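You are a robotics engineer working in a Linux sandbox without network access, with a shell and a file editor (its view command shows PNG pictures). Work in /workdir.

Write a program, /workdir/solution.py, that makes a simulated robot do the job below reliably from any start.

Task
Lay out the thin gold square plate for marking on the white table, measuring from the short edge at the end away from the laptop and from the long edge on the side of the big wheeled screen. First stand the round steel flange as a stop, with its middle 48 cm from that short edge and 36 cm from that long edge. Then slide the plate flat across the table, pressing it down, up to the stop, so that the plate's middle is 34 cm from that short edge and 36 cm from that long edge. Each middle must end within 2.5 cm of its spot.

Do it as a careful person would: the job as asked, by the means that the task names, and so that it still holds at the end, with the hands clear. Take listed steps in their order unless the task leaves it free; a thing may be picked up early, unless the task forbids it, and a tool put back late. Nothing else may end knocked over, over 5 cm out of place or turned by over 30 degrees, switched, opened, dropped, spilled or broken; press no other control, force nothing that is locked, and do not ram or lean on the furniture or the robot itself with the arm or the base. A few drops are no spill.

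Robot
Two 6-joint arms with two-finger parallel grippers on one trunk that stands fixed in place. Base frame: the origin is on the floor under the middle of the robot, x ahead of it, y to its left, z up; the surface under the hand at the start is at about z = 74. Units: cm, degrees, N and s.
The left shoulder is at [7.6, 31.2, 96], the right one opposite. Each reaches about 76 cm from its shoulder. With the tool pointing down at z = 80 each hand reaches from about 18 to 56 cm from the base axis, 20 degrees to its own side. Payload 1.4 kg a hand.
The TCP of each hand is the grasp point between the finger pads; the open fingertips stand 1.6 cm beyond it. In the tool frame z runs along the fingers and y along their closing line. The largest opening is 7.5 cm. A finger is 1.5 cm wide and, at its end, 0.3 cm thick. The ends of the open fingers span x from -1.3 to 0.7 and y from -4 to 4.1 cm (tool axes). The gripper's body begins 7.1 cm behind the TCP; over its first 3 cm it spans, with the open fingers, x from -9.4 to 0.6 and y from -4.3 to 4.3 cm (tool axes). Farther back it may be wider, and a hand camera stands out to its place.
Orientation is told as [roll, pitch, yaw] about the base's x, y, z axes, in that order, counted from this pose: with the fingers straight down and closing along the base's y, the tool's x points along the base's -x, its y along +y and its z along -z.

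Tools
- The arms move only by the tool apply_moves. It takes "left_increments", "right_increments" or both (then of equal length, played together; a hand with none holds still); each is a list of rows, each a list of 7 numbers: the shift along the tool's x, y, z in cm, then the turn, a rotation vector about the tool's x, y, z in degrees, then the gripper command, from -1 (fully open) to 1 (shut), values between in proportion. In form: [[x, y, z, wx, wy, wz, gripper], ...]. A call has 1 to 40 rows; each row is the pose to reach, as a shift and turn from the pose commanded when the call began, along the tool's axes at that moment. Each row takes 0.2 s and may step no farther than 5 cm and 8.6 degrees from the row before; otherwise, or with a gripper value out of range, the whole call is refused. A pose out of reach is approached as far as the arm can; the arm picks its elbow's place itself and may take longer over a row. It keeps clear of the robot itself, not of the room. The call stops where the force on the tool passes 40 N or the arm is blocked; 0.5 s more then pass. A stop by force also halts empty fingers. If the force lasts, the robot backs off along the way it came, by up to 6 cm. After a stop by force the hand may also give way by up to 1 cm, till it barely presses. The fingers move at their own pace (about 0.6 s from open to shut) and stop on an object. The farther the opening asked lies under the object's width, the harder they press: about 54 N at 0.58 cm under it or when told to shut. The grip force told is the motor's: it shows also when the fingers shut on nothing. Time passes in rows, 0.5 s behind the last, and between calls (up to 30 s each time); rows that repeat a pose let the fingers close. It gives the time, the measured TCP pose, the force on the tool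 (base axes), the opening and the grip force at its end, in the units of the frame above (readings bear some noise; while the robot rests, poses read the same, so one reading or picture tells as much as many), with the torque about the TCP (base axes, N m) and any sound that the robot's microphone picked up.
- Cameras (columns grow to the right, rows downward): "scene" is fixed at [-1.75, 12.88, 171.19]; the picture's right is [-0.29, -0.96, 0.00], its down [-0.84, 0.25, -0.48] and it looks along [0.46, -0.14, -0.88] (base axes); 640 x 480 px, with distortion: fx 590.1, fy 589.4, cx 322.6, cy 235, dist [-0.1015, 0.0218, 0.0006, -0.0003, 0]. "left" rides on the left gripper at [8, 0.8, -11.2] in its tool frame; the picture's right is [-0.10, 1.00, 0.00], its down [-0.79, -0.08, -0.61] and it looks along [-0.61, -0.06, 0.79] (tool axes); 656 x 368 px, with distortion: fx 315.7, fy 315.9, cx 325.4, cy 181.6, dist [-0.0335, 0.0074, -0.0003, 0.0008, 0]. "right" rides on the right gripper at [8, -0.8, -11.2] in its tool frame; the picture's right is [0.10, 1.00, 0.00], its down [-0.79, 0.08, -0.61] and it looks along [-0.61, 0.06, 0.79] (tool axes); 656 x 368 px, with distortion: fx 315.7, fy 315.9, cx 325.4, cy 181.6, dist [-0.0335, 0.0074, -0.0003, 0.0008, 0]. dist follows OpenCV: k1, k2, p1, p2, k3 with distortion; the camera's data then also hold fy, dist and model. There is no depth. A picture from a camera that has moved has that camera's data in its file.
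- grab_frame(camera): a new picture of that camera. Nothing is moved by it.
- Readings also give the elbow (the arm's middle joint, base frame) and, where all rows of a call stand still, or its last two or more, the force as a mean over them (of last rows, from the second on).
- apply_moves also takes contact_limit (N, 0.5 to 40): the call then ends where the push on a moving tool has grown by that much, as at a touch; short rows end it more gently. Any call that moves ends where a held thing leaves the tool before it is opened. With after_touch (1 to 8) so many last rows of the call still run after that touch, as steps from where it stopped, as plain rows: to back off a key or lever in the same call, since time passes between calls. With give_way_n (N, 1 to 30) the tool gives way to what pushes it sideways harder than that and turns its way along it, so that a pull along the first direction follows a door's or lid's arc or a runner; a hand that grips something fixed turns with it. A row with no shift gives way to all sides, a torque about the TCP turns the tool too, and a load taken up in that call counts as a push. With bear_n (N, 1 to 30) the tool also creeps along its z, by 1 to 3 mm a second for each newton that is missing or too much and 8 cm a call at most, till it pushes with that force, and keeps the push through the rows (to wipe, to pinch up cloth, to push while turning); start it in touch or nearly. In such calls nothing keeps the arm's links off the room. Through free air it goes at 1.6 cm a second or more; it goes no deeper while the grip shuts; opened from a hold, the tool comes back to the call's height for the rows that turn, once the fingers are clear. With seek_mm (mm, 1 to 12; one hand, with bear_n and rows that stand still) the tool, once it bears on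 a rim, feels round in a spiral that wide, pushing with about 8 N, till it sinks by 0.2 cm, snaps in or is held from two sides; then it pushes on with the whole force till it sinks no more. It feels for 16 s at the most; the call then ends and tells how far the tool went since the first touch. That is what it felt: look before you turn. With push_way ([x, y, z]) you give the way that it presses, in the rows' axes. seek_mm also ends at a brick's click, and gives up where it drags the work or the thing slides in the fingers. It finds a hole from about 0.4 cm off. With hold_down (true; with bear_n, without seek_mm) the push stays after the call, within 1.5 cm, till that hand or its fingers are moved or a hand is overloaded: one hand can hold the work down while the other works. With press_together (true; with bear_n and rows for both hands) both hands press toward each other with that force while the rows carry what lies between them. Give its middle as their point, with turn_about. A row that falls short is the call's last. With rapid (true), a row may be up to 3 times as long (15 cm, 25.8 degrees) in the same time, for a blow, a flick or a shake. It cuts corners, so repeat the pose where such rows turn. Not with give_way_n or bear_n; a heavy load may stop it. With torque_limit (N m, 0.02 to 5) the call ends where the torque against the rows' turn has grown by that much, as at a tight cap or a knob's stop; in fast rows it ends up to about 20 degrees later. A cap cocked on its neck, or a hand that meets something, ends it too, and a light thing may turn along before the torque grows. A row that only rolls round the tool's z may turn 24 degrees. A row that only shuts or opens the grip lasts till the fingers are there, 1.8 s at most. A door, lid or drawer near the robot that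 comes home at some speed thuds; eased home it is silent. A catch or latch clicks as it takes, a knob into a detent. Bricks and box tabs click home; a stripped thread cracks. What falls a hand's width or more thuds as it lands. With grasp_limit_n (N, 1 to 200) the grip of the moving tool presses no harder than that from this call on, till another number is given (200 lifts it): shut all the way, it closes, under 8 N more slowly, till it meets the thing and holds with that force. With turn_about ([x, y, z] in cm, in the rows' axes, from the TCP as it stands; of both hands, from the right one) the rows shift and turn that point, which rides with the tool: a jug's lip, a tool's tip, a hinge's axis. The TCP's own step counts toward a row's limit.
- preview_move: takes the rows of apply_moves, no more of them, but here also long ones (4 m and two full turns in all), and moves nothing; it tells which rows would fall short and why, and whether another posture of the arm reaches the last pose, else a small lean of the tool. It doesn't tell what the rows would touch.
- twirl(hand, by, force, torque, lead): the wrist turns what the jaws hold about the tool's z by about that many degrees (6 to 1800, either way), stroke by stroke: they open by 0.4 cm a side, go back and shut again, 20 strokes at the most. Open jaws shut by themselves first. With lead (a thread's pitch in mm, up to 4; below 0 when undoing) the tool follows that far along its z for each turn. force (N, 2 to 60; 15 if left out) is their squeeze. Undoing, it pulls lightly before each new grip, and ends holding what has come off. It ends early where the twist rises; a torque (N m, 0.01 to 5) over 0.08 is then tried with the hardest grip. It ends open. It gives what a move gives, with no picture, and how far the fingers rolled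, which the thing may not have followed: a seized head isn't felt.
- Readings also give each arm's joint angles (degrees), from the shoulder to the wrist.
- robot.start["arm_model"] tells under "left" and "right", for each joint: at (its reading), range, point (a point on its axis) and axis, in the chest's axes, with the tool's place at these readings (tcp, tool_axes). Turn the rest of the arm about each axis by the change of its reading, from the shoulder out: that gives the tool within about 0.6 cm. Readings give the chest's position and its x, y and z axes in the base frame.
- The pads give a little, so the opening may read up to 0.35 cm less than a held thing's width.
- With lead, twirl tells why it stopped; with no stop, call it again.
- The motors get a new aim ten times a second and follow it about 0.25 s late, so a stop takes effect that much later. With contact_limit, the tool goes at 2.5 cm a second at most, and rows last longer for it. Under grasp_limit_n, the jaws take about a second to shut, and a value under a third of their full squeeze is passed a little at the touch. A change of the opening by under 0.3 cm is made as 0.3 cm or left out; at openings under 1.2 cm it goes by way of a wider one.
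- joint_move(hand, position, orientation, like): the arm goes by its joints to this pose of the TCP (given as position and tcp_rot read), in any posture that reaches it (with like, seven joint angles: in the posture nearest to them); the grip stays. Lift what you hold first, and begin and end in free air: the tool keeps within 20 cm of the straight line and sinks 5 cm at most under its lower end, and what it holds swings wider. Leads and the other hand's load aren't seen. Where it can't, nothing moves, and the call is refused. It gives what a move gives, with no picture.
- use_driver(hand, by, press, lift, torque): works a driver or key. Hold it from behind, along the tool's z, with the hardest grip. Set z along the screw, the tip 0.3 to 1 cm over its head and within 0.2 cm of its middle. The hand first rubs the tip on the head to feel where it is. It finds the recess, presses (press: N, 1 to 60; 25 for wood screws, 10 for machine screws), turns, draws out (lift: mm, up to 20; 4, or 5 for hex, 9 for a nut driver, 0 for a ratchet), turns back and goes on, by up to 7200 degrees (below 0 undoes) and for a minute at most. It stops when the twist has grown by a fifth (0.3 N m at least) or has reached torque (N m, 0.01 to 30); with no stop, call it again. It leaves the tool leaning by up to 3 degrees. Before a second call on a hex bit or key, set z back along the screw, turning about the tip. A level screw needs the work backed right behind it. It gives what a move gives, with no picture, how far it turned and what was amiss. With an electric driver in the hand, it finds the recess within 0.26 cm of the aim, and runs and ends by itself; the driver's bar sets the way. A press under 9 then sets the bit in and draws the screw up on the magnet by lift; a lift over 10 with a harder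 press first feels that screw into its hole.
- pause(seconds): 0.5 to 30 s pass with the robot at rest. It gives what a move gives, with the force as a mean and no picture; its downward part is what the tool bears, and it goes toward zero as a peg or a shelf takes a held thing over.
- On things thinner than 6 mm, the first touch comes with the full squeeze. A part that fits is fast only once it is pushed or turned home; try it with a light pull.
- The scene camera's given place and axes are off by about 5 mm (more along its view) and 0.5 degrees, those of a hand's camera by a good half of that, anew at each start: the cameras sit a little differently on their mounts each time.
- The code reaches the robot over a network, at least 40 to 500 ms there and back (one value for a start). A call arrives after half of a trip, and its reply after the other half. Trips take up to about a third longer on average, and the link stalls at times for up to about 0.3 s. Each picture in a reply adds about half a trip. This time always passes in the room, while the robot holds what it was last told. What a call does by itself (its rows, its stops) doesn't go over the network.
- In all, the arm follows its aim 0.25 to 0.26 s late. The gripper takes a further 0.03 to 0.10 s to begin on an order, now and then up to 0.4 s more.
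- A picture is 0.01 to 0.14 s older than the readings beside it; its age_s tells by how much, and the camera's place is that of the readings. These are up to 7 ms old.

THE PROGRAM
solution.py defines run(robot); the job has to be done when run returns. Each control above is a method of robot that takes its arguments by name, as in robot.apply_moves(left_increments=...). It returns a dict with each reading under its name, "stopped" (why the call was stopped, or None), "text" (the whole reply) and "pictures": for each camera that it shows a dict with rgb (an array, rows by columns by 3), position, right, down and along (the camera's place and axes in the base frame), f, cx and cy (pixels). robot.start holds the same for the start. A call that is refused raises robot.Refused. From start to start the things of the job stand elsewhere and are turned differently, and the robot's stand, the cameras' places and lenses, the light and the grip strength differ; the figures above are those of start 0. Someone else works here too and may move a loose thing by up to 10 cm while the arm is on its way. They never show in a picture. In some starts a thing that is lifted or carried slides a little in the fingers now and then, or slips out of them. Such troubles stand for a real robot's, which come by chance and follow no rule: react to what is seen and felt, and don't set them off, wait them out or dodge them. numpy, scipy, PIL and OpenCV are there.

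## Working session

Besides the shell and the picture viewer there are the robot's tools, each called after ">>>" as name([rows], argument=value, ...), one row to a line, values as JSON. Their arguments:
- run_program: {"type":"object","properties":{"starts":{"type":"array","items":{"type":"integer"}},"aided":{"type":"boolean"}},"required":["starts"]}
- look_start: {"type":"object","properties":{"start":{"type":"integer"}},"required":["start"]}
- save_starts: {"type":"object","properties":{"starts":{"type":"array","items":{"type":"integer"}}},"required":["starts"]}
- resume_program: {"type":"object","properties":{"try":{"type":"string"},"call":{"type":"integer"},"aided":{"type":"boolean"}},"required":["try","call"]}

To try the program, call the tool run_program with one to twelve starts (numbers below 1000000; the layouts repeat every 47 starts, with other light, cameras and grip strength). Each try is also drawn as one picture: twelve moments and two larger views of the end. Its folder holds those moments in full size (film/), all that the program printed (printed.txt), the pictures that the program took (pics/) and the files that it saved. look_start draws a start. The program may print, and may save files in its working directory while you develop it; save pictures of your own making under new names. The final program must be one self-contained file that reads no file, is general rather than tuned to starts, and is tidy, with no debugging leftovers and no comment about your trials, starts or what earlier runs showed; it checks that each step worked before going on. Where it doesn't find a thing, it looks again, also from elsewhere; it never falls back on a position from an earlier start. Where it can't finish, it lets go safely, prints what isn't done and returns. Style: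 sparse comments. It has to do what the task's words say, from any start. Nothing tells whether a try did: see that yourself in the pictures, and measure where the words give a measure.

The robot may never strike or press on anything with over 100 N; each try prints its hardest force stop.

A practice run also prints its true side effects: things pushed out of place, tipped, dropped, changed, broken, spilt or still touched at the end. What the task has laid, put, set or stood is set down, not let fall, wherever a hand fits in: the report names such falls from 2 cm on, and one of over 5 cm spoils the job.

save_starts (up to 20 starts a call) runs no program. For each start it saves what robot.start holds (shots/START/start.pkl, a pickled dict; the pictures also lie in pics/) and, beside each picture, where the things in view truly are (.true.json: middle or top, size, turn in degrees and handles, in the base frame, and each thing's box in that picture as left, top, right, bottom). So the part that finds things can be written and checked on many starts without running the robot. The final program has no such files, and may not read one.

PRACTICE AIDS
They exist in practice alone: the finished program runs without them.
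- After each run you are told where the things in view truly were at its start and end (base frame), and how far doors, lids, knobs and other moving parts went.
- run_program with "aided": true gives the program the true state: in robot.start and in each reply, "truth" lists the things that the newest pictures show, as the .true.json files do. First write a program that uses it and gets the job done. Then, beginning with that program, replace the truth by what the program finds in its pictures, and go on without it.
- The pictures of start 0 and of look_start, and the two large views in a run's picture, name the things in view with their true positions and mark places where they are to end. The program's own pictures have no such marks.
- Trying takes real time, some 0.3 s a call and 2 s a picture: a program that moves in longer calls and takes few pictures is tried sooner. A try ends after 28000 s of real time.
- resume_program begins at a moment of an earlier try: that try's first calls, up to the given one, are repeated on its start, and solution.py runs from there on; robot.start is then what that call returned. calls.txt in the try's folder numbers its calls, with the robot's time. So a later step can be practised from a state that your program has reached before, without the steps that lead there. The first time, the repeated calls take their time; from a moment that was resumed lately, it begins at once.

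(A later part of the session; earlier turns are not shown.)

View /workdir/v/m1.png

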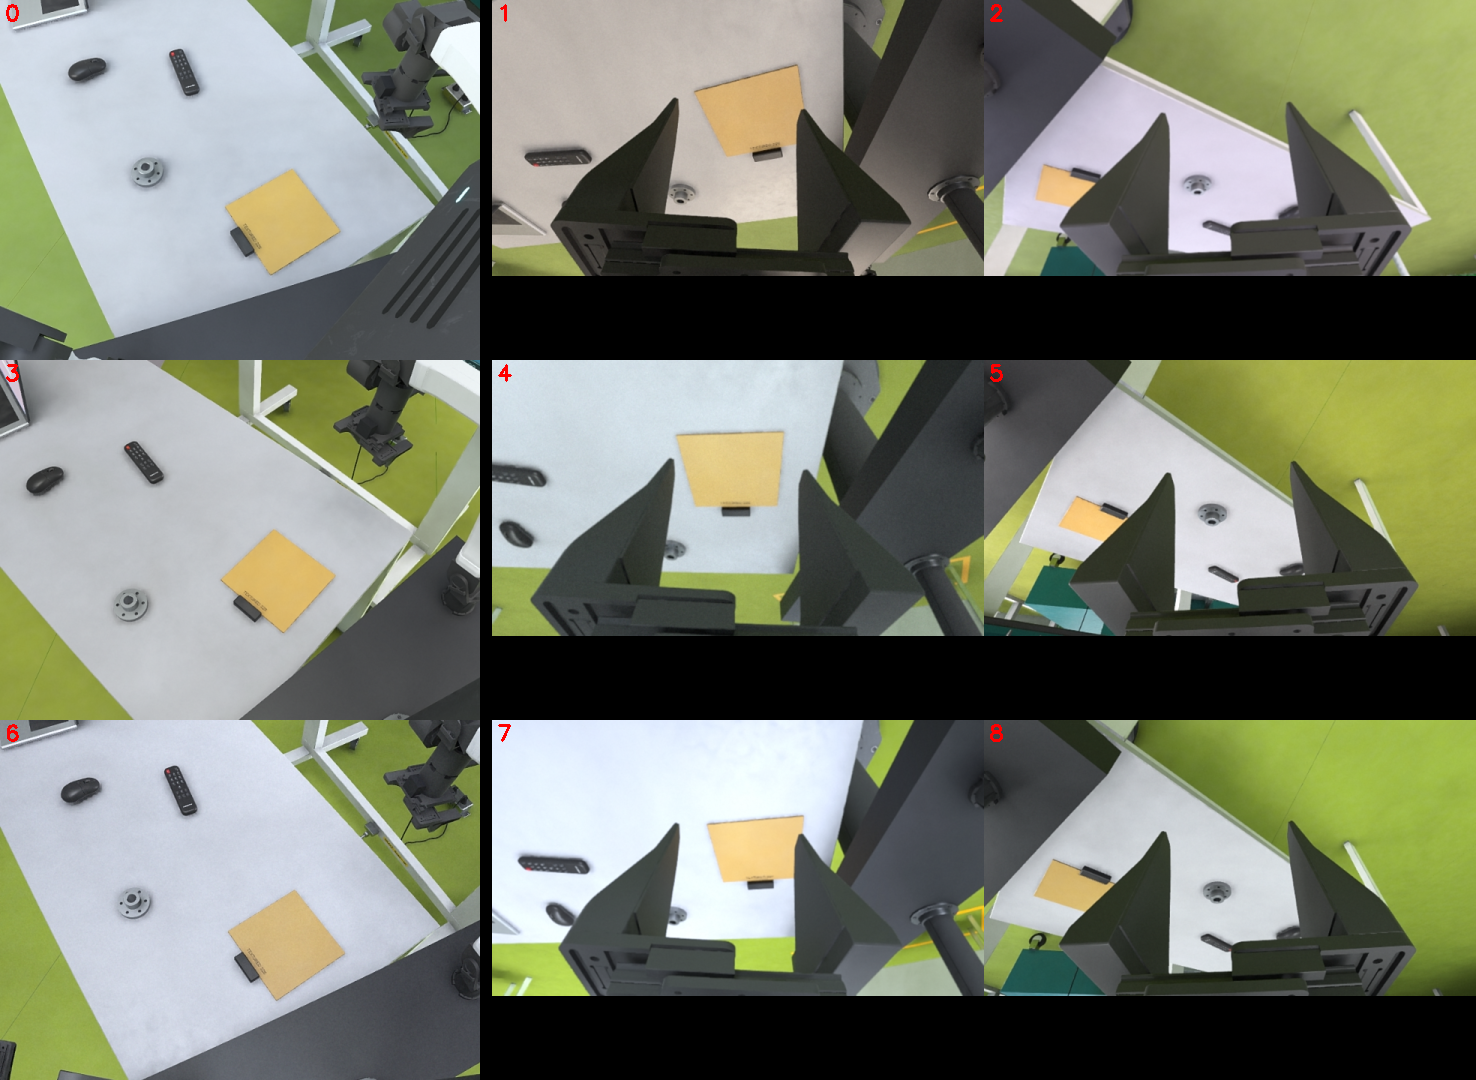

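```bash
cd /workdir && ls && cat p1_head.py && cat p2_vision.py
```

```text
an.py
base.py
col.py
collect.py
kin.py
mont.py
ortho.py
p1_head.py
p2_vision.py
pics
runs
shots
solution.py
start0
t2.py
t3.py
tab.py
tv.py
v
"""Stand the flange on its spot as a stop, then slide the plate up to it under two fingertips."""
from itertools import product

import cv2
import numpy as np
from scipy.ndimage import map_coordinates
from scipy.optimize import least_squares
from scipy.spatial.transform import Rotation

# Centimetres, radians and newtons. Spots are (from the short edge, from the long edge).
FLANGE_SPOT = np.array([48.0, 36.0])
PLATE_SPOT = np.array([34.0, 36.0])
TOLERANCE = 2.5

TABLE_LENGTH, TABLE_WIDTH, TABLE_THICK = 156.0, 80.0, 2.5
PLATE_HALF, PLATE_THICK, TAB_DEPTH, TAB_HEIGHT = 10.0, 0.4, 2.5, 1.6
DISC_RADIUS, DISC_HEIGHT, HUB_WIDTH, HUB_HEIGHT, BOLT_RADIUS = 4.0, 1.2, 4.0, 3.4, 3.0

DEG = np.pi / 180
UP = np.array([0.0, 0.0, 1.0])


class Failure(Exception):
    pass


def unit(angle):
    return np.array([np.cos(angle), np.sin(angle)])


def spin(angle):
    return np.array([unit(angle), unit(angle + np.pi / 2)]).T


def bearing(vector):
    return np.arctan2(vector[1], vector[0])


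def wrap(angle, period=2 * np.pi):
    return (angle + period / 2) % period - period / 2


def norm(vector):
    return float(np.linalg.norm(vector))


def rotation(vector):
    return cv2.Rodrigues(np.array(vector, float))[0]


def rotvec(matrix):
    return Rotation.from_matrix(matrix).as_rotvec()


def to_world(frame, points):
    return frame[:2] + np.asarray(points) @ spin(frame[2]).T


def to_frame(frame, points):
    return (np.asarray(points) - frame[:2]) @ spin(frame[2])


def at_height(points, z):
    points = np.asarray(points, float)
    return np.concatenate([points, np.broadcast_to(z, points.shape[:-1])[..., None]], -1)


# ---------------------------------------------------------------- seeing

OTHER, WHITE, GOLD, FLOOR, DARK = range(5)


def sample(image, pixels, order=1):
    return map_coordinates(image, pixels.T[::-1], order=order, mode="nearest")


def blur(image, sigma):
    return cv2.GaussianBlur(image, (0, 0), sigma)


def opened(mask, size):
    kernel = cv2.getStructuringElement(cv2.MORPH_ELLIPSE, (size, size))
    return cv2.morphologyEx(mask.astype(np.uint8), cv2.MORPH_OPEN, kernel) > 0


class Mount:
    """The shift and the turn about a pivot by which a camera's given pose is off."""

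    def __init__(self, pivot, shift, turn):
        self.pivot = np.array(pivot, float)
        self.spread = np.array([shift] * 3 + [turn] * 3)
        self.error = np.zeros(6)
        self.free = True


class View:
    def __init__(self, picture, mount):
        self.mount = mount
        self.origin = np.array(picture["position"], float)
        self.axes = np.array([picture[key] for key in ("right", "down", "along")], float)
        self.focal = np.array([picture["f"], picture.get("fy", picture["f"])])
        self.centre = np.array([picture["cx"], picture["cy"]])
        self.dist = np.array(picture.get("dist", np.zeros(5)), float)
        self.marks = None
        self._classify(np.asarray(picture["rgb"], np.float32))

    def _classify(self, rgb):
        smooth = blur(rgb, 1.0)
        top = smooth.max(2)
        pale = (smooth.min(2) > 0.7 * top) & (top > 0.55 * np.percentile(top, 90))
        white = np.median(smooth[pale], 0) if pale.sum() > 200 else np.full(3, top.max() + 1)
        self.grey = (rgb / white).mean(2).astype(np.float32)
        smooth = (smooth / white).astype(np.float32)
        red, green, blue = smooth.transpose(2, 0, 1)
        top = np.maximum(smooth.max(2), 0.01)
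        hue = (red - green) / np.maximum(top - blue, 0.01)
        coloured = (green - blue > 0.17 * top) & (red > blue) & (top > 0.3)
        greenish = hue[coloured & (hue < 0.05)]
        split = np.clip(np.median(greenish) + 0.15, -0.03, 0.15) if greenish.size > 2000 else 0.03
        self.kind = np.full(top.shape, OTHER, np.uint8)
        self.kind[top < 0.55] = DARK
        self.kind[(smooth.min(2) > 0.84 * top) & (top > 0.62)] = WHITE
        self.kind[opened(coloured & (hue <= split), 3)] = FLOOR
        self.kind[opened(coloured & (hue > split) & (top > 0.55), 5)] = GOLD
        self._trace(np.ascontiguousarray(blue))

    def _trace(self, blue):
        """Collect the edge points that have a wide white area on their bright side."""
        gx, gy = (cv2.Sobel(blue, cv2.CV_32F, *order) for order in ((1, 0), (0, 1)))
        slope = np.hypot(gx, gy)
        ridge = cv2.Canny((gx * 1000).astype(np.int16), (gy * 1000).astype(np.int16),
                          180, 300, L2gradient=True) > 0
        self.top = opened((self.kind == WHITE) & ~ridge, 19)
        rows, cols = np.nonzero(ridge[4:-4, 4:-4])
        rows, cols = rows + 4, cols + 4
        pixels = np.c_[cols, rows].astype(float)
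        normals = np.c_[gx[rows, cols], gy[rows, cols]] / slope[rows, cols, None]
        before, peak, after = (sample(slope, pixels + k * normals) for k in (-1, 0, 1))
        shift = (after - before) / np.maximum(2 * (2 * peak - before - after), 1e-6)
        pixels += np.clip(shift, -1, 1)[:, None] * normals
        beyond = sample(self.kind, pixels - 3.5 * normals, 0)
        keep = sample(self.kind, pixels + 3.5 * normals, 0) == WHITE
        keep &= (beyond == GOLD) | sample(self.top, pixels + 4.5 * normals, 0)
        self.edges, self.normals, self.beyond = self.rays(pixels[keep]), normals[keep], beyond[keep]

    def pose(self, error=None):
        error = self.mount.error if error is None else error
        turn = rotation(error[3:])
        origin = self.mount.pivot + turn @ (self.origin - self.mount.pivot) + error[:3]
        return origin, self.axes @ turn.T

    def _distort(self, flat):
        k1, k2, p1, p2, k3 = self.dist
        x, y = flat[..., 0], flat[..., 1]
        r = x * x + y * y
        gain = 1 + r * (k1 + r * (k2 + r * k3))
        return np.stack([x * gain + 2 * p1 * x * y + p2 * (r + 2 * x * x),
                         y * gain + 2 * p2 * x * y + p1 * (r + 2 * y * y)], -1)

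    def rays(self, pixels):
        seen = (pixels - self.centre) / self.focal
        flat = seen.copy()
        for _ in range(8):
            flat += seen - self._distort(flat)
        return at_height(flat, 1.0)

    def land(self, rays, z, error=None):
        origin, axes = self.pose(error)
        way = rays @ axes
        return origin[:2] + way[:, :2] * ((z - origin[2]) / np.minimum(way[:, 2:], -1e-3))

    def project(self, points):
        origin, axes = self.pose()
        local = (points - origin) @ axes.T
        flat = np.clip(local[..., :2] / np.maximum(local[..., 2:], 1e-3), -2, 2)
        pixels = self._distort(flat) * self.focal + self.centre
        inside = ((pixels >= 0) & (pixels <= np.array(self.kind.shape[::-1]) - 1)).all(-1)
        return pixels, inside & (local[..., 2] > 1)

    def read(self, image, points, smooth=False):
        """The image's values at a 2-D array of points in space; 0 outside the picture."""
        pixels, inside = self.project(points)
        mode = cv2.INTER_LINEAR if smooth else cv2.INTER_NEAREST
        return cv2.remap(image, pixels.astype(np.float32), None, mode,
                         borderMode=cv2.BORDER_REPLICATE) * inside


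def grid(low, high, step):
    return np.stack(np.meshgrid(np.arange(low[0], high[0], step),
                                np.arange(low[1], high[1], step), indexing="ij"), -1)


def guess_plate(view, z):
    """The square that most of the gold outline agrees with, and how much of it is seen."""
    gold = view.beyond == GOLD
    rays = view.edges[gold]
    points = view.land(rays, z + PLATE_THICK / 2)
    along = at_height(view.normals[gold] @ spin(np.pi / 2), 0.0)
    tangents = view.land(rays + along / view.focal[0], z + PLATE_THICK / 2) - points
    near = np.linalg.norm(points - [45, 0], axis=1) < 55
    if near.sum() < 40:
        return None, 0.0
    points, tangents = points[near], tangents[near]
    lengths = np.minimum(np.linalg.norm(tangents, axis=1), 0.4)
    outward = bearing(tangents.T) - np.pi / 2
    best, most = None, 0.0
    for i, j in np.random.default_rng(0).integers(len(points), size=(400, 2)):
        if abs(np.cos(outward[i] - outward[j])) > 0.3:
            continue
        yaw = outward[i] + wrap(outward[j] - outward[i], np.pi / 2) / 2
        sides = np.round((outward - yaw) / (np.pi / 2)).astype(int)
        normals = unit(yaw + sides * np.pi / 2).T
        offsets = (points * normals).sum(1) - PLATE_HALF
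        pose = np.r_[offsets[i] * normals[i] + offsets[j] * normals[j], yaw]
        fits = np.exp(-((offsets - normals @ pose[:2]) / 1.2) ** 2) * lengths
        fits *= np.abs(to_frame(pose, points)).max(1) < PLATE_HALF + 2
        if fits.sum() > most and min(fits[sides % 2 == k].sum() for k in (0, 1)) > 3:
            best, most = pose, fits.sum()
    return best, most


def dark_spots(image, valid, sigma, count):
    depth = blur(image, 2 * sigma) - blur(image, sigma)
    size = 2 * int(2 * sigma) + 1
    peaks = np.argwhere((depth == cv2.dilate(depth, np.ones((size, size)))) & (depth > 0.02) & valid)
    ring = peaks[:, None, ::-1] + 2.6 * sigma * unit(np.arange(12) * np.pi / 6).T
    soft = blur(image, 0.4 * sigma)
    around = np.sort(sample(soft, ring.reshape(-1, 2)).reshape(-1, 12), 1)[:, 1]
    contrast = around - soft[tuple(peaks.T)]
    order = np.argsort(-contrast)[:count]
    peaks = peaks[order[contrast[order] > 0.06]].astype(float)
    for step in np.eye(2):
        before, peak, after = (sample(depth, (peaks + k * step)[:, ::-1]) for k in (-1, 0, 1))
        shift = (after - before) / np.maximum(2 * (2 * peak - before - after), 1e-6)
        peaks += np.clip(shift, -1, 1)[:, None] * step
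    return peaks


def guess_flange(view, z, near=None, radius=16.0):
    """Find the bore inside its ring of bolt holes, and note these marks in the view."""
    step = 0.125
    low, high = (np.array([8, -45]), np.array([85, 62])) if near is None else (near - radius, near + radius)
    flat = view.read(view.grey, at_height(grid(low, high, step), z + DISC_HEIGHT), smooth=True)
    valid = cv2.erode((flat > 0).astype(np.uint8), np.ones((7, 7))) > 0
    flat = np.log(flat + 0.15)
    holes, bores = (
        view.rays(view.project(at_height(low + step * dark_spots(flat, valid, size / step, count),
                                         z + DISC_HEIGHT))[0])
        for size, count in ((0.25, 80), (0.58, 12)))
    if len(holes) < 4 or len(bores) == 0:
        return None
    errors = view.mount.error[None]
    if view.mount.free and view.mount.spread[3] > DEG:
        errors = np.r_[errors, np.random.default_rng(0).normal(size=(400, 6)) * view.mount.spread]
    best, most = None, 3.0
    for error in errors:
        centres = view.land(bores, z + HUB_HEIGHT, error)
        offsets = (view.land(holes, z + DISC_HEIGHT, error)[None] - centres[:, None]) @ [1, 1j]
        votes = np.exp(-((np.abs(offsets) - BOLT_RADIUS) / 0.45) ** 2 + 6j * np.angle(offsets))
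        k = np.argmax(np.abs(votes.sum(1)))
        total = votes[k].sum()
        agree = (votes[k] * np.conj(total)).real > 0.4 * abs(total)
        if abs(total) > most and agree.sum() >= 4:
            most, best = abs(total), centres[k]
            phase = np.angle(total) / 6
            angles = np.angle(offsets[k, agree])
            view.marks = np.r_[bores[k:k + 1], holes[agree]]
            view.bolt_angles = angles - wrap(angles - phase, np.pi / 3)
    return best


class World:
    """Table, plate and flange, fitted to the pictures together with the cameras' errors.

    The table's frame has its origin in the corner measured from and its x axis toward the
    laptop. The plate's frame has its origin in the square's middle and its y axis toward the tab.
    """

    def __init__(self):
        self.state = np.zeros(9)
        self.table, self.plate, self.flange = self.state[:3], self.state[4:7], self.state[7:]
        self.state[3] = 74.0

    @property
    def z(self):
        return self.state[3]

    def _outline(self, origin):
        """The table's four edges and the plate's, each with the white top on its left."""
        table = to_world(self.table, np.array([[0, 1], [0, 0], [1, 0], [1, 1]]) * [TABLE_LENGTH, TABLE_WIDTH])
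        plate = to_world(self.plate, np.array([[1, 1], [1, -1], [-1, -1], [-1, 1]]) * PLATE_HALF)
        starts = np.r_[table, plate]
        spans = starts[[1, 2, 3, 0, 5, 6, 7, 4]] - starts
        way = origin[:2] - starts
        inset = (spans[:, 0] * way[:, 1] - spans[:, 1] * way[:, 0]) / np.linalg.norm(spans, axis=1)
        heights = self.z + np.repeat([-TABLE_THICK, PLATE_THICK], 4) * (inset < 0)
        return at_height(starts, heights), at_height(spans, 0.0), inset

    def _lines(self, view):
        origin, axes = view.pose()
        starts, spans, _ = self._outline(origin)
        lines = np.cross(spans, starts - origin) @ axes.T
        return lines / np.linalg.norm(lines[:, :2], axis=1, keepdims=True)

    def match(self, view, gate, sides):
        """For each of these outline edges, the view's edge points that lie within the gate."""
        origin, _ = view.pose()
        starts, spans, inset = self._outline(origin)
        lines = self._lines(view)
        found = {}
        for k in sides:
            if k < 4 and inset[k] < -0.3 * (origin[2] - self.z):
                continue
            if k >= 4:
                keep = view.beyond == GOLD
            else:
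                keep = view.beyond == FLOOR if gate > 3 else view.beyond != GOLD
            keep = keep & (np.abs(view.edges @ lines[k]) * view.focal[0] < gate)
            keep &= view.normals @ lines[k, :2] > np.cos(min(10 + gate / 2, 25) * DEG)
            points = view.land(view.edges, starts[k, 2])
            share = (points - starts[k, :2]) @ spans[k, :2] / (spans[k] @ spans[k])
            keep &= np.abs(share - 0.5) < 0.48 + gate / 100
            keep &= np.linalg.norm(points - origin[:2], axis=1) < 110
            if keep.sum() >= 10:
                found[k] = view.edges[keep]
        return found

    def _mark_misses(self, view):
        origin, axes = view.pose()
        seen = view.land(view.marks[1:], self.z + DISC_HEIGHT) @ [1, 1j]
        ring = np.exp(1j * view.bolt_angles)
        phase = np.angle(np.sum((seen - seen.mean()) * np.conj(ring)))
        holes = at_height(self.flange + BOLT_RADIUS * unit(view.bolt_angles + phase).T, self.z + DISC_HEIGHT)
        local = (np.r_[[at_height(self.flange, self.z + HUB_HEIGHT)], holes] - origin) @ axes.T
        misses = (local[:, :2] / local[:, 2:] - view.marks[:, :2]) * view.focal[0]
        misses[0] *= 0.5
        return 1.5 * misses.ravel()

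    def fit(self, views, spread, sides=range(8), gates=(1.0, 0.35, 0.12, 0.0)):
        """Adjust the state, each entry as far as its spread suggests, and the free mounts."""
        spread = np.array(spread, float)
        free = spread > 0
        prior = self.state[free]
        mounts = list({id(v.mount): v.mount for v in views if v.mount.free}.values())
        scale = np.concatenate([spread[free]] + [m.spread for m in mounts])

        def misses(x, matches):
            values = x * scale
            self.state[free] = prior + values[:len(prior)]
            for mount, error in zip(mounts, values[len(prior):].reshape(-1, 6)):
                mount.error = error
            parts = [x]
            for view, soft, rays, which in matches:
                miss = (self._lines(view)[which] * rays).sum(1) * view.focal[0]
                if view.marks is not None:
                    miss = np.r_[miss, self._mark_misses(view)]
                parts.append(np.sign(miss) * np.sqrt(np.log1p((miss / soft) ** 2)) * min(soft, 2.0))
            return np.concatenate(parts)

        x = np.concatenate([np.zeros(len(prior))] + [m.error for m in mounts]) / scale
        for share in gates:
            matches = []
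            for view in views:
                gate = max(2.5, share * (60 if view.mount.spread[3] > DEG else 14))
                rays, which = [np.zeros((0, 3))], []
                for k, points in self.match(view, gate, sides).items():
                    rays.append(points[::max(4, len(points) // 25)])
                    which += [k] * len(rays[-1])
                matches.append((view, max(1.0, gate / 4), np.concatenate(rays), np.array(which, int)))
            x = least_squares(misses, x, args=(matches,), method="lm", ftol=1e-4, max_nfev=40 * len(x)).x
            misses(x, matches)

    def seen(self, views):
        """How many centimetres of each outline edge are in view, in the view that shows most."""
        lengths = np.zeros(8)
        for view in views:
            starts, spans, _ = self._outline(view.pose()[0])
            for k, rays in self.match(view, 2.0, range(8)).items():
                along = view.land(rays, starts[k, 2]) @ spans[k, :2] / norm(spans[k])
                lengths[k] = max(lengths[k], len(np.unique(np.round(along))))
        return lengths

    def sees_plate(self, views):
        lengths = self.seen(views)
        return min(lengths[4] + lengths[6], lengths[5] + lengths[7]) >= 6

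    def place_plate(self, views):
        """Take the plate's rough pose from the first view that shows enough of it."""
        for view in views:
            pose, outline = guess_plate(view, self.z)
            if outline > 20:
                self.plate[:] = [*pose[:2], self.plate[2] + wrap(pose[2] - self.plate[2], np.pi / 2)]
                return True
        return False

    def place_flange(self, views, near=None, radius=16.0):
        found = [(view, guess_flange(view, self.z, near, radius)) for view in views]
        found = [(view, centre) for view, centre in found if centre is not None]
        for view, centre in found[1:]:
            if norm(centre - found[0][1]) > 8:
                view.marks = None
        if found:
            self.flange[:] = found[0][1]
        return bool(found)

    def place_tab(self, views):
        patch = grid([-2, PLATE_HALF + 0.8], [2.1, PLATE_HALF + 1.9], 0.5)
        scores = np.zeros(4)
        for view, k in product(views, range(4)):
            frame = self.plate + [0, 0, k * np.pi / 2]
            middle, left, right = (
                view.read(view.kind, at_height(to_world(frame, patch + shift), self.z + height))
                for shift, height in (([0, 0], TAB_HEIGHT), ([-7.5, 0.5], 0), ([7.5, 0.5], 0)))
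            flanks = (np.mean(left == WHITE) + np.mean(right == WHITE)) / 2
            scores[k] += np.mean(middle == DARK) * (0.1 + flanks ** 2) - np.mean(middle == WHITE)
        self.plate[2] = wrap(self.plate[2] + np.argmax(scores) * np.pi / 2)

    def place_table(self, views):
        """Lay the top's rectangle over as much white and as little floor as it can cover."""
        middle, half = np.array([50.0, 0.0]), 180
        cells = at_height(grid(middle - half, middle + half + 0.5, 1.0), self.z)
        evidence = np.zeros(cells.shape[:2], np.float32)
        for view in views:
            way = cells - view.pose()[0]
            steep = np.linalg.norm(way[..., :2], axis=-1) < -1.5 * way[..., 2]
            weights = view.top.astype(np.float32) - 6 * opened(view.kind == FLOOR, 5).astype(np.float32)
            evidence += view.read(weights, cells) * steep
        length, width, most = int(TABLE_LENGTH), int(TABLE_WIDTH), -np.inf
        for yaw in np.arange(0, 180, 0.5) * DEG:
            turn = spin(yaw)[::-1, ::-1]
            turned = cv2.warpAffine(evidence, np.c_[turn, half - turn @ [half, half]], evidence.shape,
                                    flags=cv2.INTER_LINEAR | cv2.WARP_INVERSE_MAP)
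            cover = cv2.boxFilter(turned, -1, (width, length), anchor=(0, 0), normalize=False,
                                  borderType=cv2.BORDER_CONSTANT)
            if cover.max() > most:
                most = cover.max()
                corner = np.array(np.unravel_index(cover.argmax(), cover.shape)) - half - 0.5
                self.table[:] = [*(middle + spin(yaw) @ corner), yaw]
        # The laptop's end is the one out of reach; looking toward it, the screen is on the right.
        other = np.r_[to_world(self.table, [TABLE_LENGTH, TABLE_WIDTH]), self.table[2] - np.pi]
        if norm(to_world(other, PLATE_SPOT)) < norm(to_world(self.table, PLATE_SPOT)):
            self.table[:] = other

    def survey(self, views):
        """Measure the table and the plate afresh; tell whether the views were enough for it."""
        self.state[3] = 74.0
        for view in views:
            view.mount.error, view.marks = np.zeros(6), None
        if not self.place_plate(views):
            return False
        self.fit(views, [0, 0, 0, 0, 3, 3, 0.2, 0, 0], sides=range(4, 8))
        self.place_table(views)
        self.place_flange(views)
        self.fit(views, [3, 3, 0.1, 0.8, 3, 3, 0.2, 5, 5], sides=(0, 1, 3, 4, 5, 6, 7),
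                 gates=(0.7, 0.3, 0.12, 0.0, 0.0))
        self.place_tab(views)
        lengths = self.seen(views)
        return lengths[0] >= 12 and max(lengths[1], lengths[3]) >= 20 and self.sees_plate(views)
```

```bash
cd /workdir && cat kin.py base.py && cat t3.py an.py tv.py tab.py mont.py
```

```text
import numpy as np
from scipy.spatial.transform import Rotation as Rot
DOWN = np.diag([-1.0, 1.0, -1.0])
def rv(v):
    v=np.asarray(v,float);a=np.linalg.norm(v)
    if a<1e-12: return np.eye(3)
    k=v/a;K=np.array([[0,-k[2],k[1]],[k[2],0,-k[0]],[-k[1],k[0],0]])
    return np.eye(3)+np.sin(a)*K+(1-np.cos(a))*K@K
def attitude(heading,lean):
    return rv([0,0,np.radians(heading)])@rv([0,-np.radians(lean),0])@DOWN
class Chain:
    def __init__(s,m,chest):
        k=[i for i,r in enumerate(m['range']) if r[1]>r[0]];s.k=k
        s.at=np.radians(m['at'])[k];s.rng=np.radians(m['range'])[k];s.pt=np.array(m['point'])[k]+chest;s.ax=np.array(m['axis'])[k]
        s.tcp=np.array(m['tcp'])+chest;s.R=np.array(m['tool_axes']).T
    def fk(s,q):
        R=np.eye(3);t=np.zeros(3);P=[];A=[]
        for p,a,d in zip(s.pt,s.ax,q-s.at):
            P.append(R@p+t);A.append(R@a);r=rv(a*d);t=t+R@(p-r@p);R=R@r
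        return R@s.tcp+t,R@s.R,np.array(P),np.array(A)
    def ik(s,p,R,q=None,margin=3):
        q=s.at.copy() if q is None else q.copy();m=np.radians(margin)
        for _ in range(60):
            t,r,P,A=s.fk(q);e=np.r_[p-t,20*Rot.from_matrix(R@r.T).as_rotvec()]
            if np.linalg.norm(e)<0.05: return q
            J=np.r_[np.cross(A,t-P).T,20*A.T]
            d=np.linalg.solve(J.T@J+0.3*np.eye(6),J.T@e);q=np.clip(q+d*min(1,0.4/abs(d).max()),s.rng[:,0]+m,s.rng[:,1]-m)
if __name__=='__main__':
    from tab import load
    d=load(0);c=Chain(d['arm_model']['left'],np.array(d['chest position']))
    d1=load(1);print(c.fk(np.radians(d1['left_joint angles'])[c.k])[:2],d1['left_position'],d1['left_tcp_rot'])
    for lean in [0,10,20,30,35,40,45,50,55,60]:
        ok=[(r,c.ik(np.array([6+r,30,76.3]),attitude(0,lean))) for r in np.arange(10,80,.5)]
        ok=[o for o in ok if o[1] is not None]
        print(lean,ok[0][0],np.degrees(ok[0][1]).round(),ok[-1][0],np.degrees(ok[-1][1]).round(), np.degrees(ok[-5][1]).round())
import numpy as np
from scipy.spatial.transform import Rotation as Rot
DOWN = np.diag([-1.0, 1.0, -1.0])
def rv(v):
    v=np.asarray(v,float);a=np.linalg.norm(v)
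    if a<1e-12: return np.eye(3)
    k=v/a;K=np.array([[0,-k[2],k[1]],[k[2],0,-k[0]],[-k[1],k[0],0]])
    return np.eye(3)+np.sin(a)*K+(1-np.cos(a))*K@K
def attitude(heading,lean):
    return rv([0,0,np.radians(heading)])@rv([0,-np.radians(lean),0])@DOWN
class Chain:
    def __init__(s,m,chest):
        k=[i for i,r in enumerate(m['range']) if r[1]>r[0]];s.k=k
        s.at=np.radians(m['at'])[k];s.rng=np.radians(m['range'])[k];s.pt=np.array(m['point'])[k]+chest;s.ax=np.array(m['axis'])[k]
        s.tcp=np.array(m['tcp'])+chest;s.R=np.array(m['tool_axes']).T
    def fk(s,q):
        R=np.eye(3);t=np.zeros(3);P=[];A=[]
        for p,a,d in zip(s.pt,s.ax,q-s.at):
            P.append(R@p+t);A.append(R@a);r=rv(a*d);t=t+R@(p-r@p);R=R@r
        return R@s.tcp+t,R@s.R,np.array(P),np.array(A)
    def ik(s,p,R,q=None,margin=3):
        q=s.at.copy() if q is None else q.copy();m=np.radians(margin)
        for _ in range(60):
            t,r,P,A=s.fk(q);e=np.r_[p-t,20*Rot.from_matrix(R@r.T).as_rotvec()]
            if np.linalg.norm(e)<0.05: return q
            J=np.r_[np.cross(A,t-P).T,20*A.T]
            d=np.linalg.solve(J.T@J+0.3*np.eye(6),J.T@e);q=np.clip(q+d*min(1,0.4/abs(d).max()),s.rng[:,0]+m,s.rng[:,1]-m)
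import pickle
K=np.array([80,80,80,25,10,10.])
def say(*a): print(*a,file=open('log.txt','a'))
LOG=[];SNAP=[]
class Arm:
    def __init__(s,robot,name):
        s.robot=robot;s.name=name;s.r=robot.start;s.grip=-1.0;s.push=np.zeros(3)
        s.chain=Chain(robot.start['arm_model'][name],np.array(robot.start['chest position']));s.base=s.chain.pt[0][:2]
        s.cmd=(s.p,s.R)
    @property
    def p(s): return np.array(s.r[s.name+'_position'])
    @property
    def q(s): return np.radians(s.r[s.name+'_joint angles'])[s.chain.k]
    @property
    def R(s): return Rot.from_euler('xyz',s.r[s.name+'_tcp_rot'],degrees=True).as_matrix()@DOWN
    def head(s,p): d=np.array(p[:2])-s.base;return np.degrees(np.arctan2(d[1],d[0]))
    def aim(s,p,R,push):
        if not np.any(push): return np.array(p,float),R
        q=s.chain.ik(np.array(p),R,s.q,0)
        if q is None: q=s.q;say('noik')
        t,r,P,A=s.chain.fk(q);t2,r2=s.chain.fk(q+np.cross(A,t-P)@push/100/K)[:2]
        return p+t2-t,r2@r.T@R
    def go(s,p,R,step=3,turn=6,hold=0,tag='',push=None,**kw):
        push=s.push if push is None else np.array(push,float)
        p0,R0=s.cmd;p1,R1=s.aim(p,R,push);s.push=push
        d=R0.T@(p1-p0);w=np.degrees(Rot.from_matrix(R0.T@R1).as_rotvec())
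        n=int(min(40-hold,max(1,np.ceil(np.linalg.norm(d)/step),np.ceil(np.linalg.norm(w)/turn))))
        rows=[[*map(float,d*k/n),*map(float,w*k/n),s.grip] for k in range(1,n+1)]
        s.r=s.robot.apply_moves(**{s.name+'_increments':rows+rows[-1:]*hold},**kw)
        s.cmd=(s.cmd[0]+s.cmd[1]@d,s.cmd[1]@rv(np.radians(w)))
        if s.r['stopped']: s.cmd=(s.p,s.R)
        n=s.name
        LOG.append((tag,n,s.cmd,{k:v for k,v in s.r.items() if k!='pictures'}))
        ex=[l for l in s.r['text'].split('\n') if 'reach' in l]
        if ex: s.cmd=(s.p,s.R);say(ex)
        say(tag,n[0],'p',s.p,'err',(s.p-p).round(2),np.degrees(Rot.from_matrix(s.R@R.T).as_rotvec()).round(1),'F',s.r[n+'_wrist_force'],'gap',s.r[n+'_finger_gap'],s.r['stopped'] or '')
        return s.r
def tframe(tb):
    a=np.radians(tb['yaw']);u=-np.array([np.cos(a),np.sin(a)]);v=np.array([-u[1],u[0]])
    return np.array(tb['top'][:2])-78*u-40*v,u,v
def unit(a): a=np.radians(a);return np.array([np.cos(a),np.sin(a)])
from tv import *
from an import data
ims=[]
for s in (0,21,10,78,39,2):
    LOG,SNAP,st=data(f'006_start{s}')
    V=[mk(r,k) for tag,k,r,T in SNAP[:3]];w=World();ok=w.survey(V);o=report(w,SNAP[2][3])
    print(s,ok,*[f'{k} {np.round(x,1)}' for k,x in o.items()],w.seen(V).astype(int),[0 if v.marks is None else len(v.marks) for v in V])
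    if s==10: ims+=[draw(w,v) for v in V[:2]]
    V[0].mount.free=False
    for tag,k,r,T in SNAP[3:]:
        if tag in('pre8','pre4','down','after'):
            v=mk(r,k);f=np.array(T['steel flange']['centre'][:2]);t=time.time()
            if not w.place_flange([v],f): print('  ',tag,'none');continue
            w.flange[:]=f+o['absF'];w.fit([v],[0]*7+[.3,.3],sides=(1,3))
            print('  ',tag,len(v.marks),v.mount.error/[1,1,1,DEG,DEG,DEG],np.abs(w._mark_misses(v)).max().round(1),w.seen([v])[[1,3]],round(time.time()-t,1))
            if s==21 and tag=='pre4': ims.append(draw(w,v))
mont(ims,'v/m1.png',3,.8)
import pickle,numpy as np,glob
from mont import mont
def data(run): return pickle.load(open(glob.glob(f'runs/{run}/**/data.pkl',recursive=True)[0],'rb'))
import sys,time
exec(open('p1_head.py').read()+open('p2_vision.py').read())
from tab import load,truth,tframe,S
from mont import mont
np.set_printoptions(suppress=True,linewidth=200,precision=2)
def mk(r,k,scene=None):
    p=r['pictures'][k]
    v=View(p,(scene or Mount(p['position'],0.6,0.5*DEG)) if k=='scene' else Mount(r[k+'_position'],0.7,3*DEG));v.rgb=p['rgb'];return v
def draw(w,v):
    im=v.rgb[...,::-1].copy()
    px=lambda r:(v._distort(r[:,:2])*v.focal+v.centre).round().astype(int)
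    st,sp,_=w._outline(v.pose()[0])
    for a,b in zip(st,sp):
        p,ok=v.project(a+np.linspace(0,1,60)[:,None]*b)
        for q in p[ok].round().astype(int): cv2.circle(im,tuple(map(int,q)),1,(255,0,0),-1)
    for k,r in w.match(v,2,range(8)).items():
        p=px(r);im[p[:,1],p[:,0]]=(0,0,255)
    if v.marks is not None:
        for q in px(v.marks): cv2.circle(im,tuple(map(int,q)),2,(0,255,0),-1)
    return im
def report(w,T):
    f=np.array(T['steel flange']['centre'][:2]);a=(T['build plate']['yaw']+180)*DEG;pl=np.array(T['build plate']['centre'][:2])-1.25*unit(a+np.pi/2)
    z=T['steel flange']['foot_top_z'][0]+.05
    out=dict(absF=w.flange-f,dz=round(w.z-z,1),yaw=round(wrap(w.plate[2]-a)/DEG))
    if 'window table' in T:
        c,u,v=tframe(T['window table']);tf=np.r_[c,bearing(u)]
        out.update(relF=to_frame(w.table,w.flange)-to_frame(tf,f),relP=to_frame(w.table,w.plate[:2])-to_frame(tf,pl))
    return out
if __name__=='__main__':
    ss=[int(a) for a in sys.argv[1:]] or S;ims=[];E=[];H=[];A=[]
    for s in ss:
        d=load(s);T=truth(s);t=time.time()
        V=[mk(d,k) for k in('scene','right','left')];w=World();ok=w.survey(V);o=report(w,T)
        bad=not ok or abs(o['yaw'])>3 or norm(o['absF'])>1.5 or ('relF' in o and max(norm(o['relF']),norm(o['relP']))>.8) or V[0].marks is None
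        if bad or len(ss)<10: print(s,ok,*[f'{k} {np.round(x,1)}' for k,x in o.items()],w.seen(V).astype(int),[0 if v.marks is None else len(v.marks) for v in V],round(time.time()-t,1))
        if ok and 'relF' in o: E.append(np.r_[o['relF'],o['relP'],o['absF'],o['dz']]);H.append(V[1].mount.error/[1,1,1,DEG,DEG,DEG])
        ims+=[draw(w,v) for v in V]
    print(len(E),'median',np.median(E,0),'mad',1.48*np.median(np.abs(E-np.median(E,0)),0));print('hand',np.mean(H,0),np.std(H,0))
    if len(ss)<10: mont(ims,'v/m1.png',3,.8)
import pickle,json,glob,numpy as np,os
def truth(s):
    T={}
    for f in glob.glob(f'shots/{s}/pics/*.true.json'):
        for t in json.load(open(f))['things']: T[t['name']]=t
    return T
def load(s): return pickle.load(open(f'shots/{s}/start.pkl','rb'))
S=sorted(int(x) for x in os.listdir('shots'))
def tframe(tb):
    a=np.radians(tb['yaw']);u=-np.array([np.cos(a),np.sin(a)]);v=np.array([-u[1],u[0]])
    c=np.array(tb['top'][:2])-(3+tb['size'][0]/2)*u-(3+tb['size'][1]/2)*v
    return c,u,v
if __name__=='__main__':
  for s in S:
    d=load(s);T=truth(s)
    f=T['steel flange'];p=T['build plate'];sc=d['pictures']['scene']
    if 'window table' not in T:
        print(s,'notable fl',f['centre'],'pl',p['centre'],p['yaw'],'cam',sc['position'].round(),round(sc['f']));continue
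    tb=T['window table'];c,u,v=tframe(tb)
    def uv(p):p=np.array(p[:2])-c;return np.round([p@u,p@v]).astype(int)
    g=c+48*u+36*v
    print(s,tb['top'][2],round(np.degrees(np.arctan2(u[1],u[0]))),'cor',c.round().astype(int),'fl',np.round(f['centre'][:2]).astype(int),uv(f['centre']),'pl',np.round(p['centre'][:2]).astype(int),uv(p['centre']),(p['yaw']-tb['yaw']+180)%360-180,'gF',g.round().astype(int),'dL',np.hypot(*(g-[6,30])).round(1),'cam',sc['position'].round().astype(int),round(sc['f']),'' if (f['size'],p['size'],tb['size'])==([8,8,3.4],[20,22.5,1.6],[150,74]) else (f['size'],p['size'],tb['size']),*[k for k in T if k not in('steel flange','build plate','window table')])
import sys,cv2,numpy as np
def mont(files,out,cols=4,scale=1.0):
    ims=[cv2.imread(f) if isinstance(f,str) else f for f in files]
    ims=[cv2.resize(i,None,fx=scale,fy=scale,interpolation=cv2.INTER_AREA) for i in ims]
    h=max(i.shape[0] for i in ims);w=max(i.shape[1] for i in ims)
    rows=(len(ims)+cols-1)//cols
    M=np.zeros((rows*h,cols*w,3),np.uint8)
    for k,i in enumerate(ims):
        M[(k//cols)*h:(k//cols)*h+i.shape[0],(k%cols)*w:(k%cols)*w+i.shape[1]]=i
        cv2.putText(M,str(k),((k%cols)*w+5,(k//cols)*h+20),0,0.7,(0,0,255),2)
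    cv2.imwrite(out,M)
if __name__=='__main__':
    mont(sys.argv[4:],sys.argv[1],int(sys.argv[2]),float(sys.argv[3]))
```

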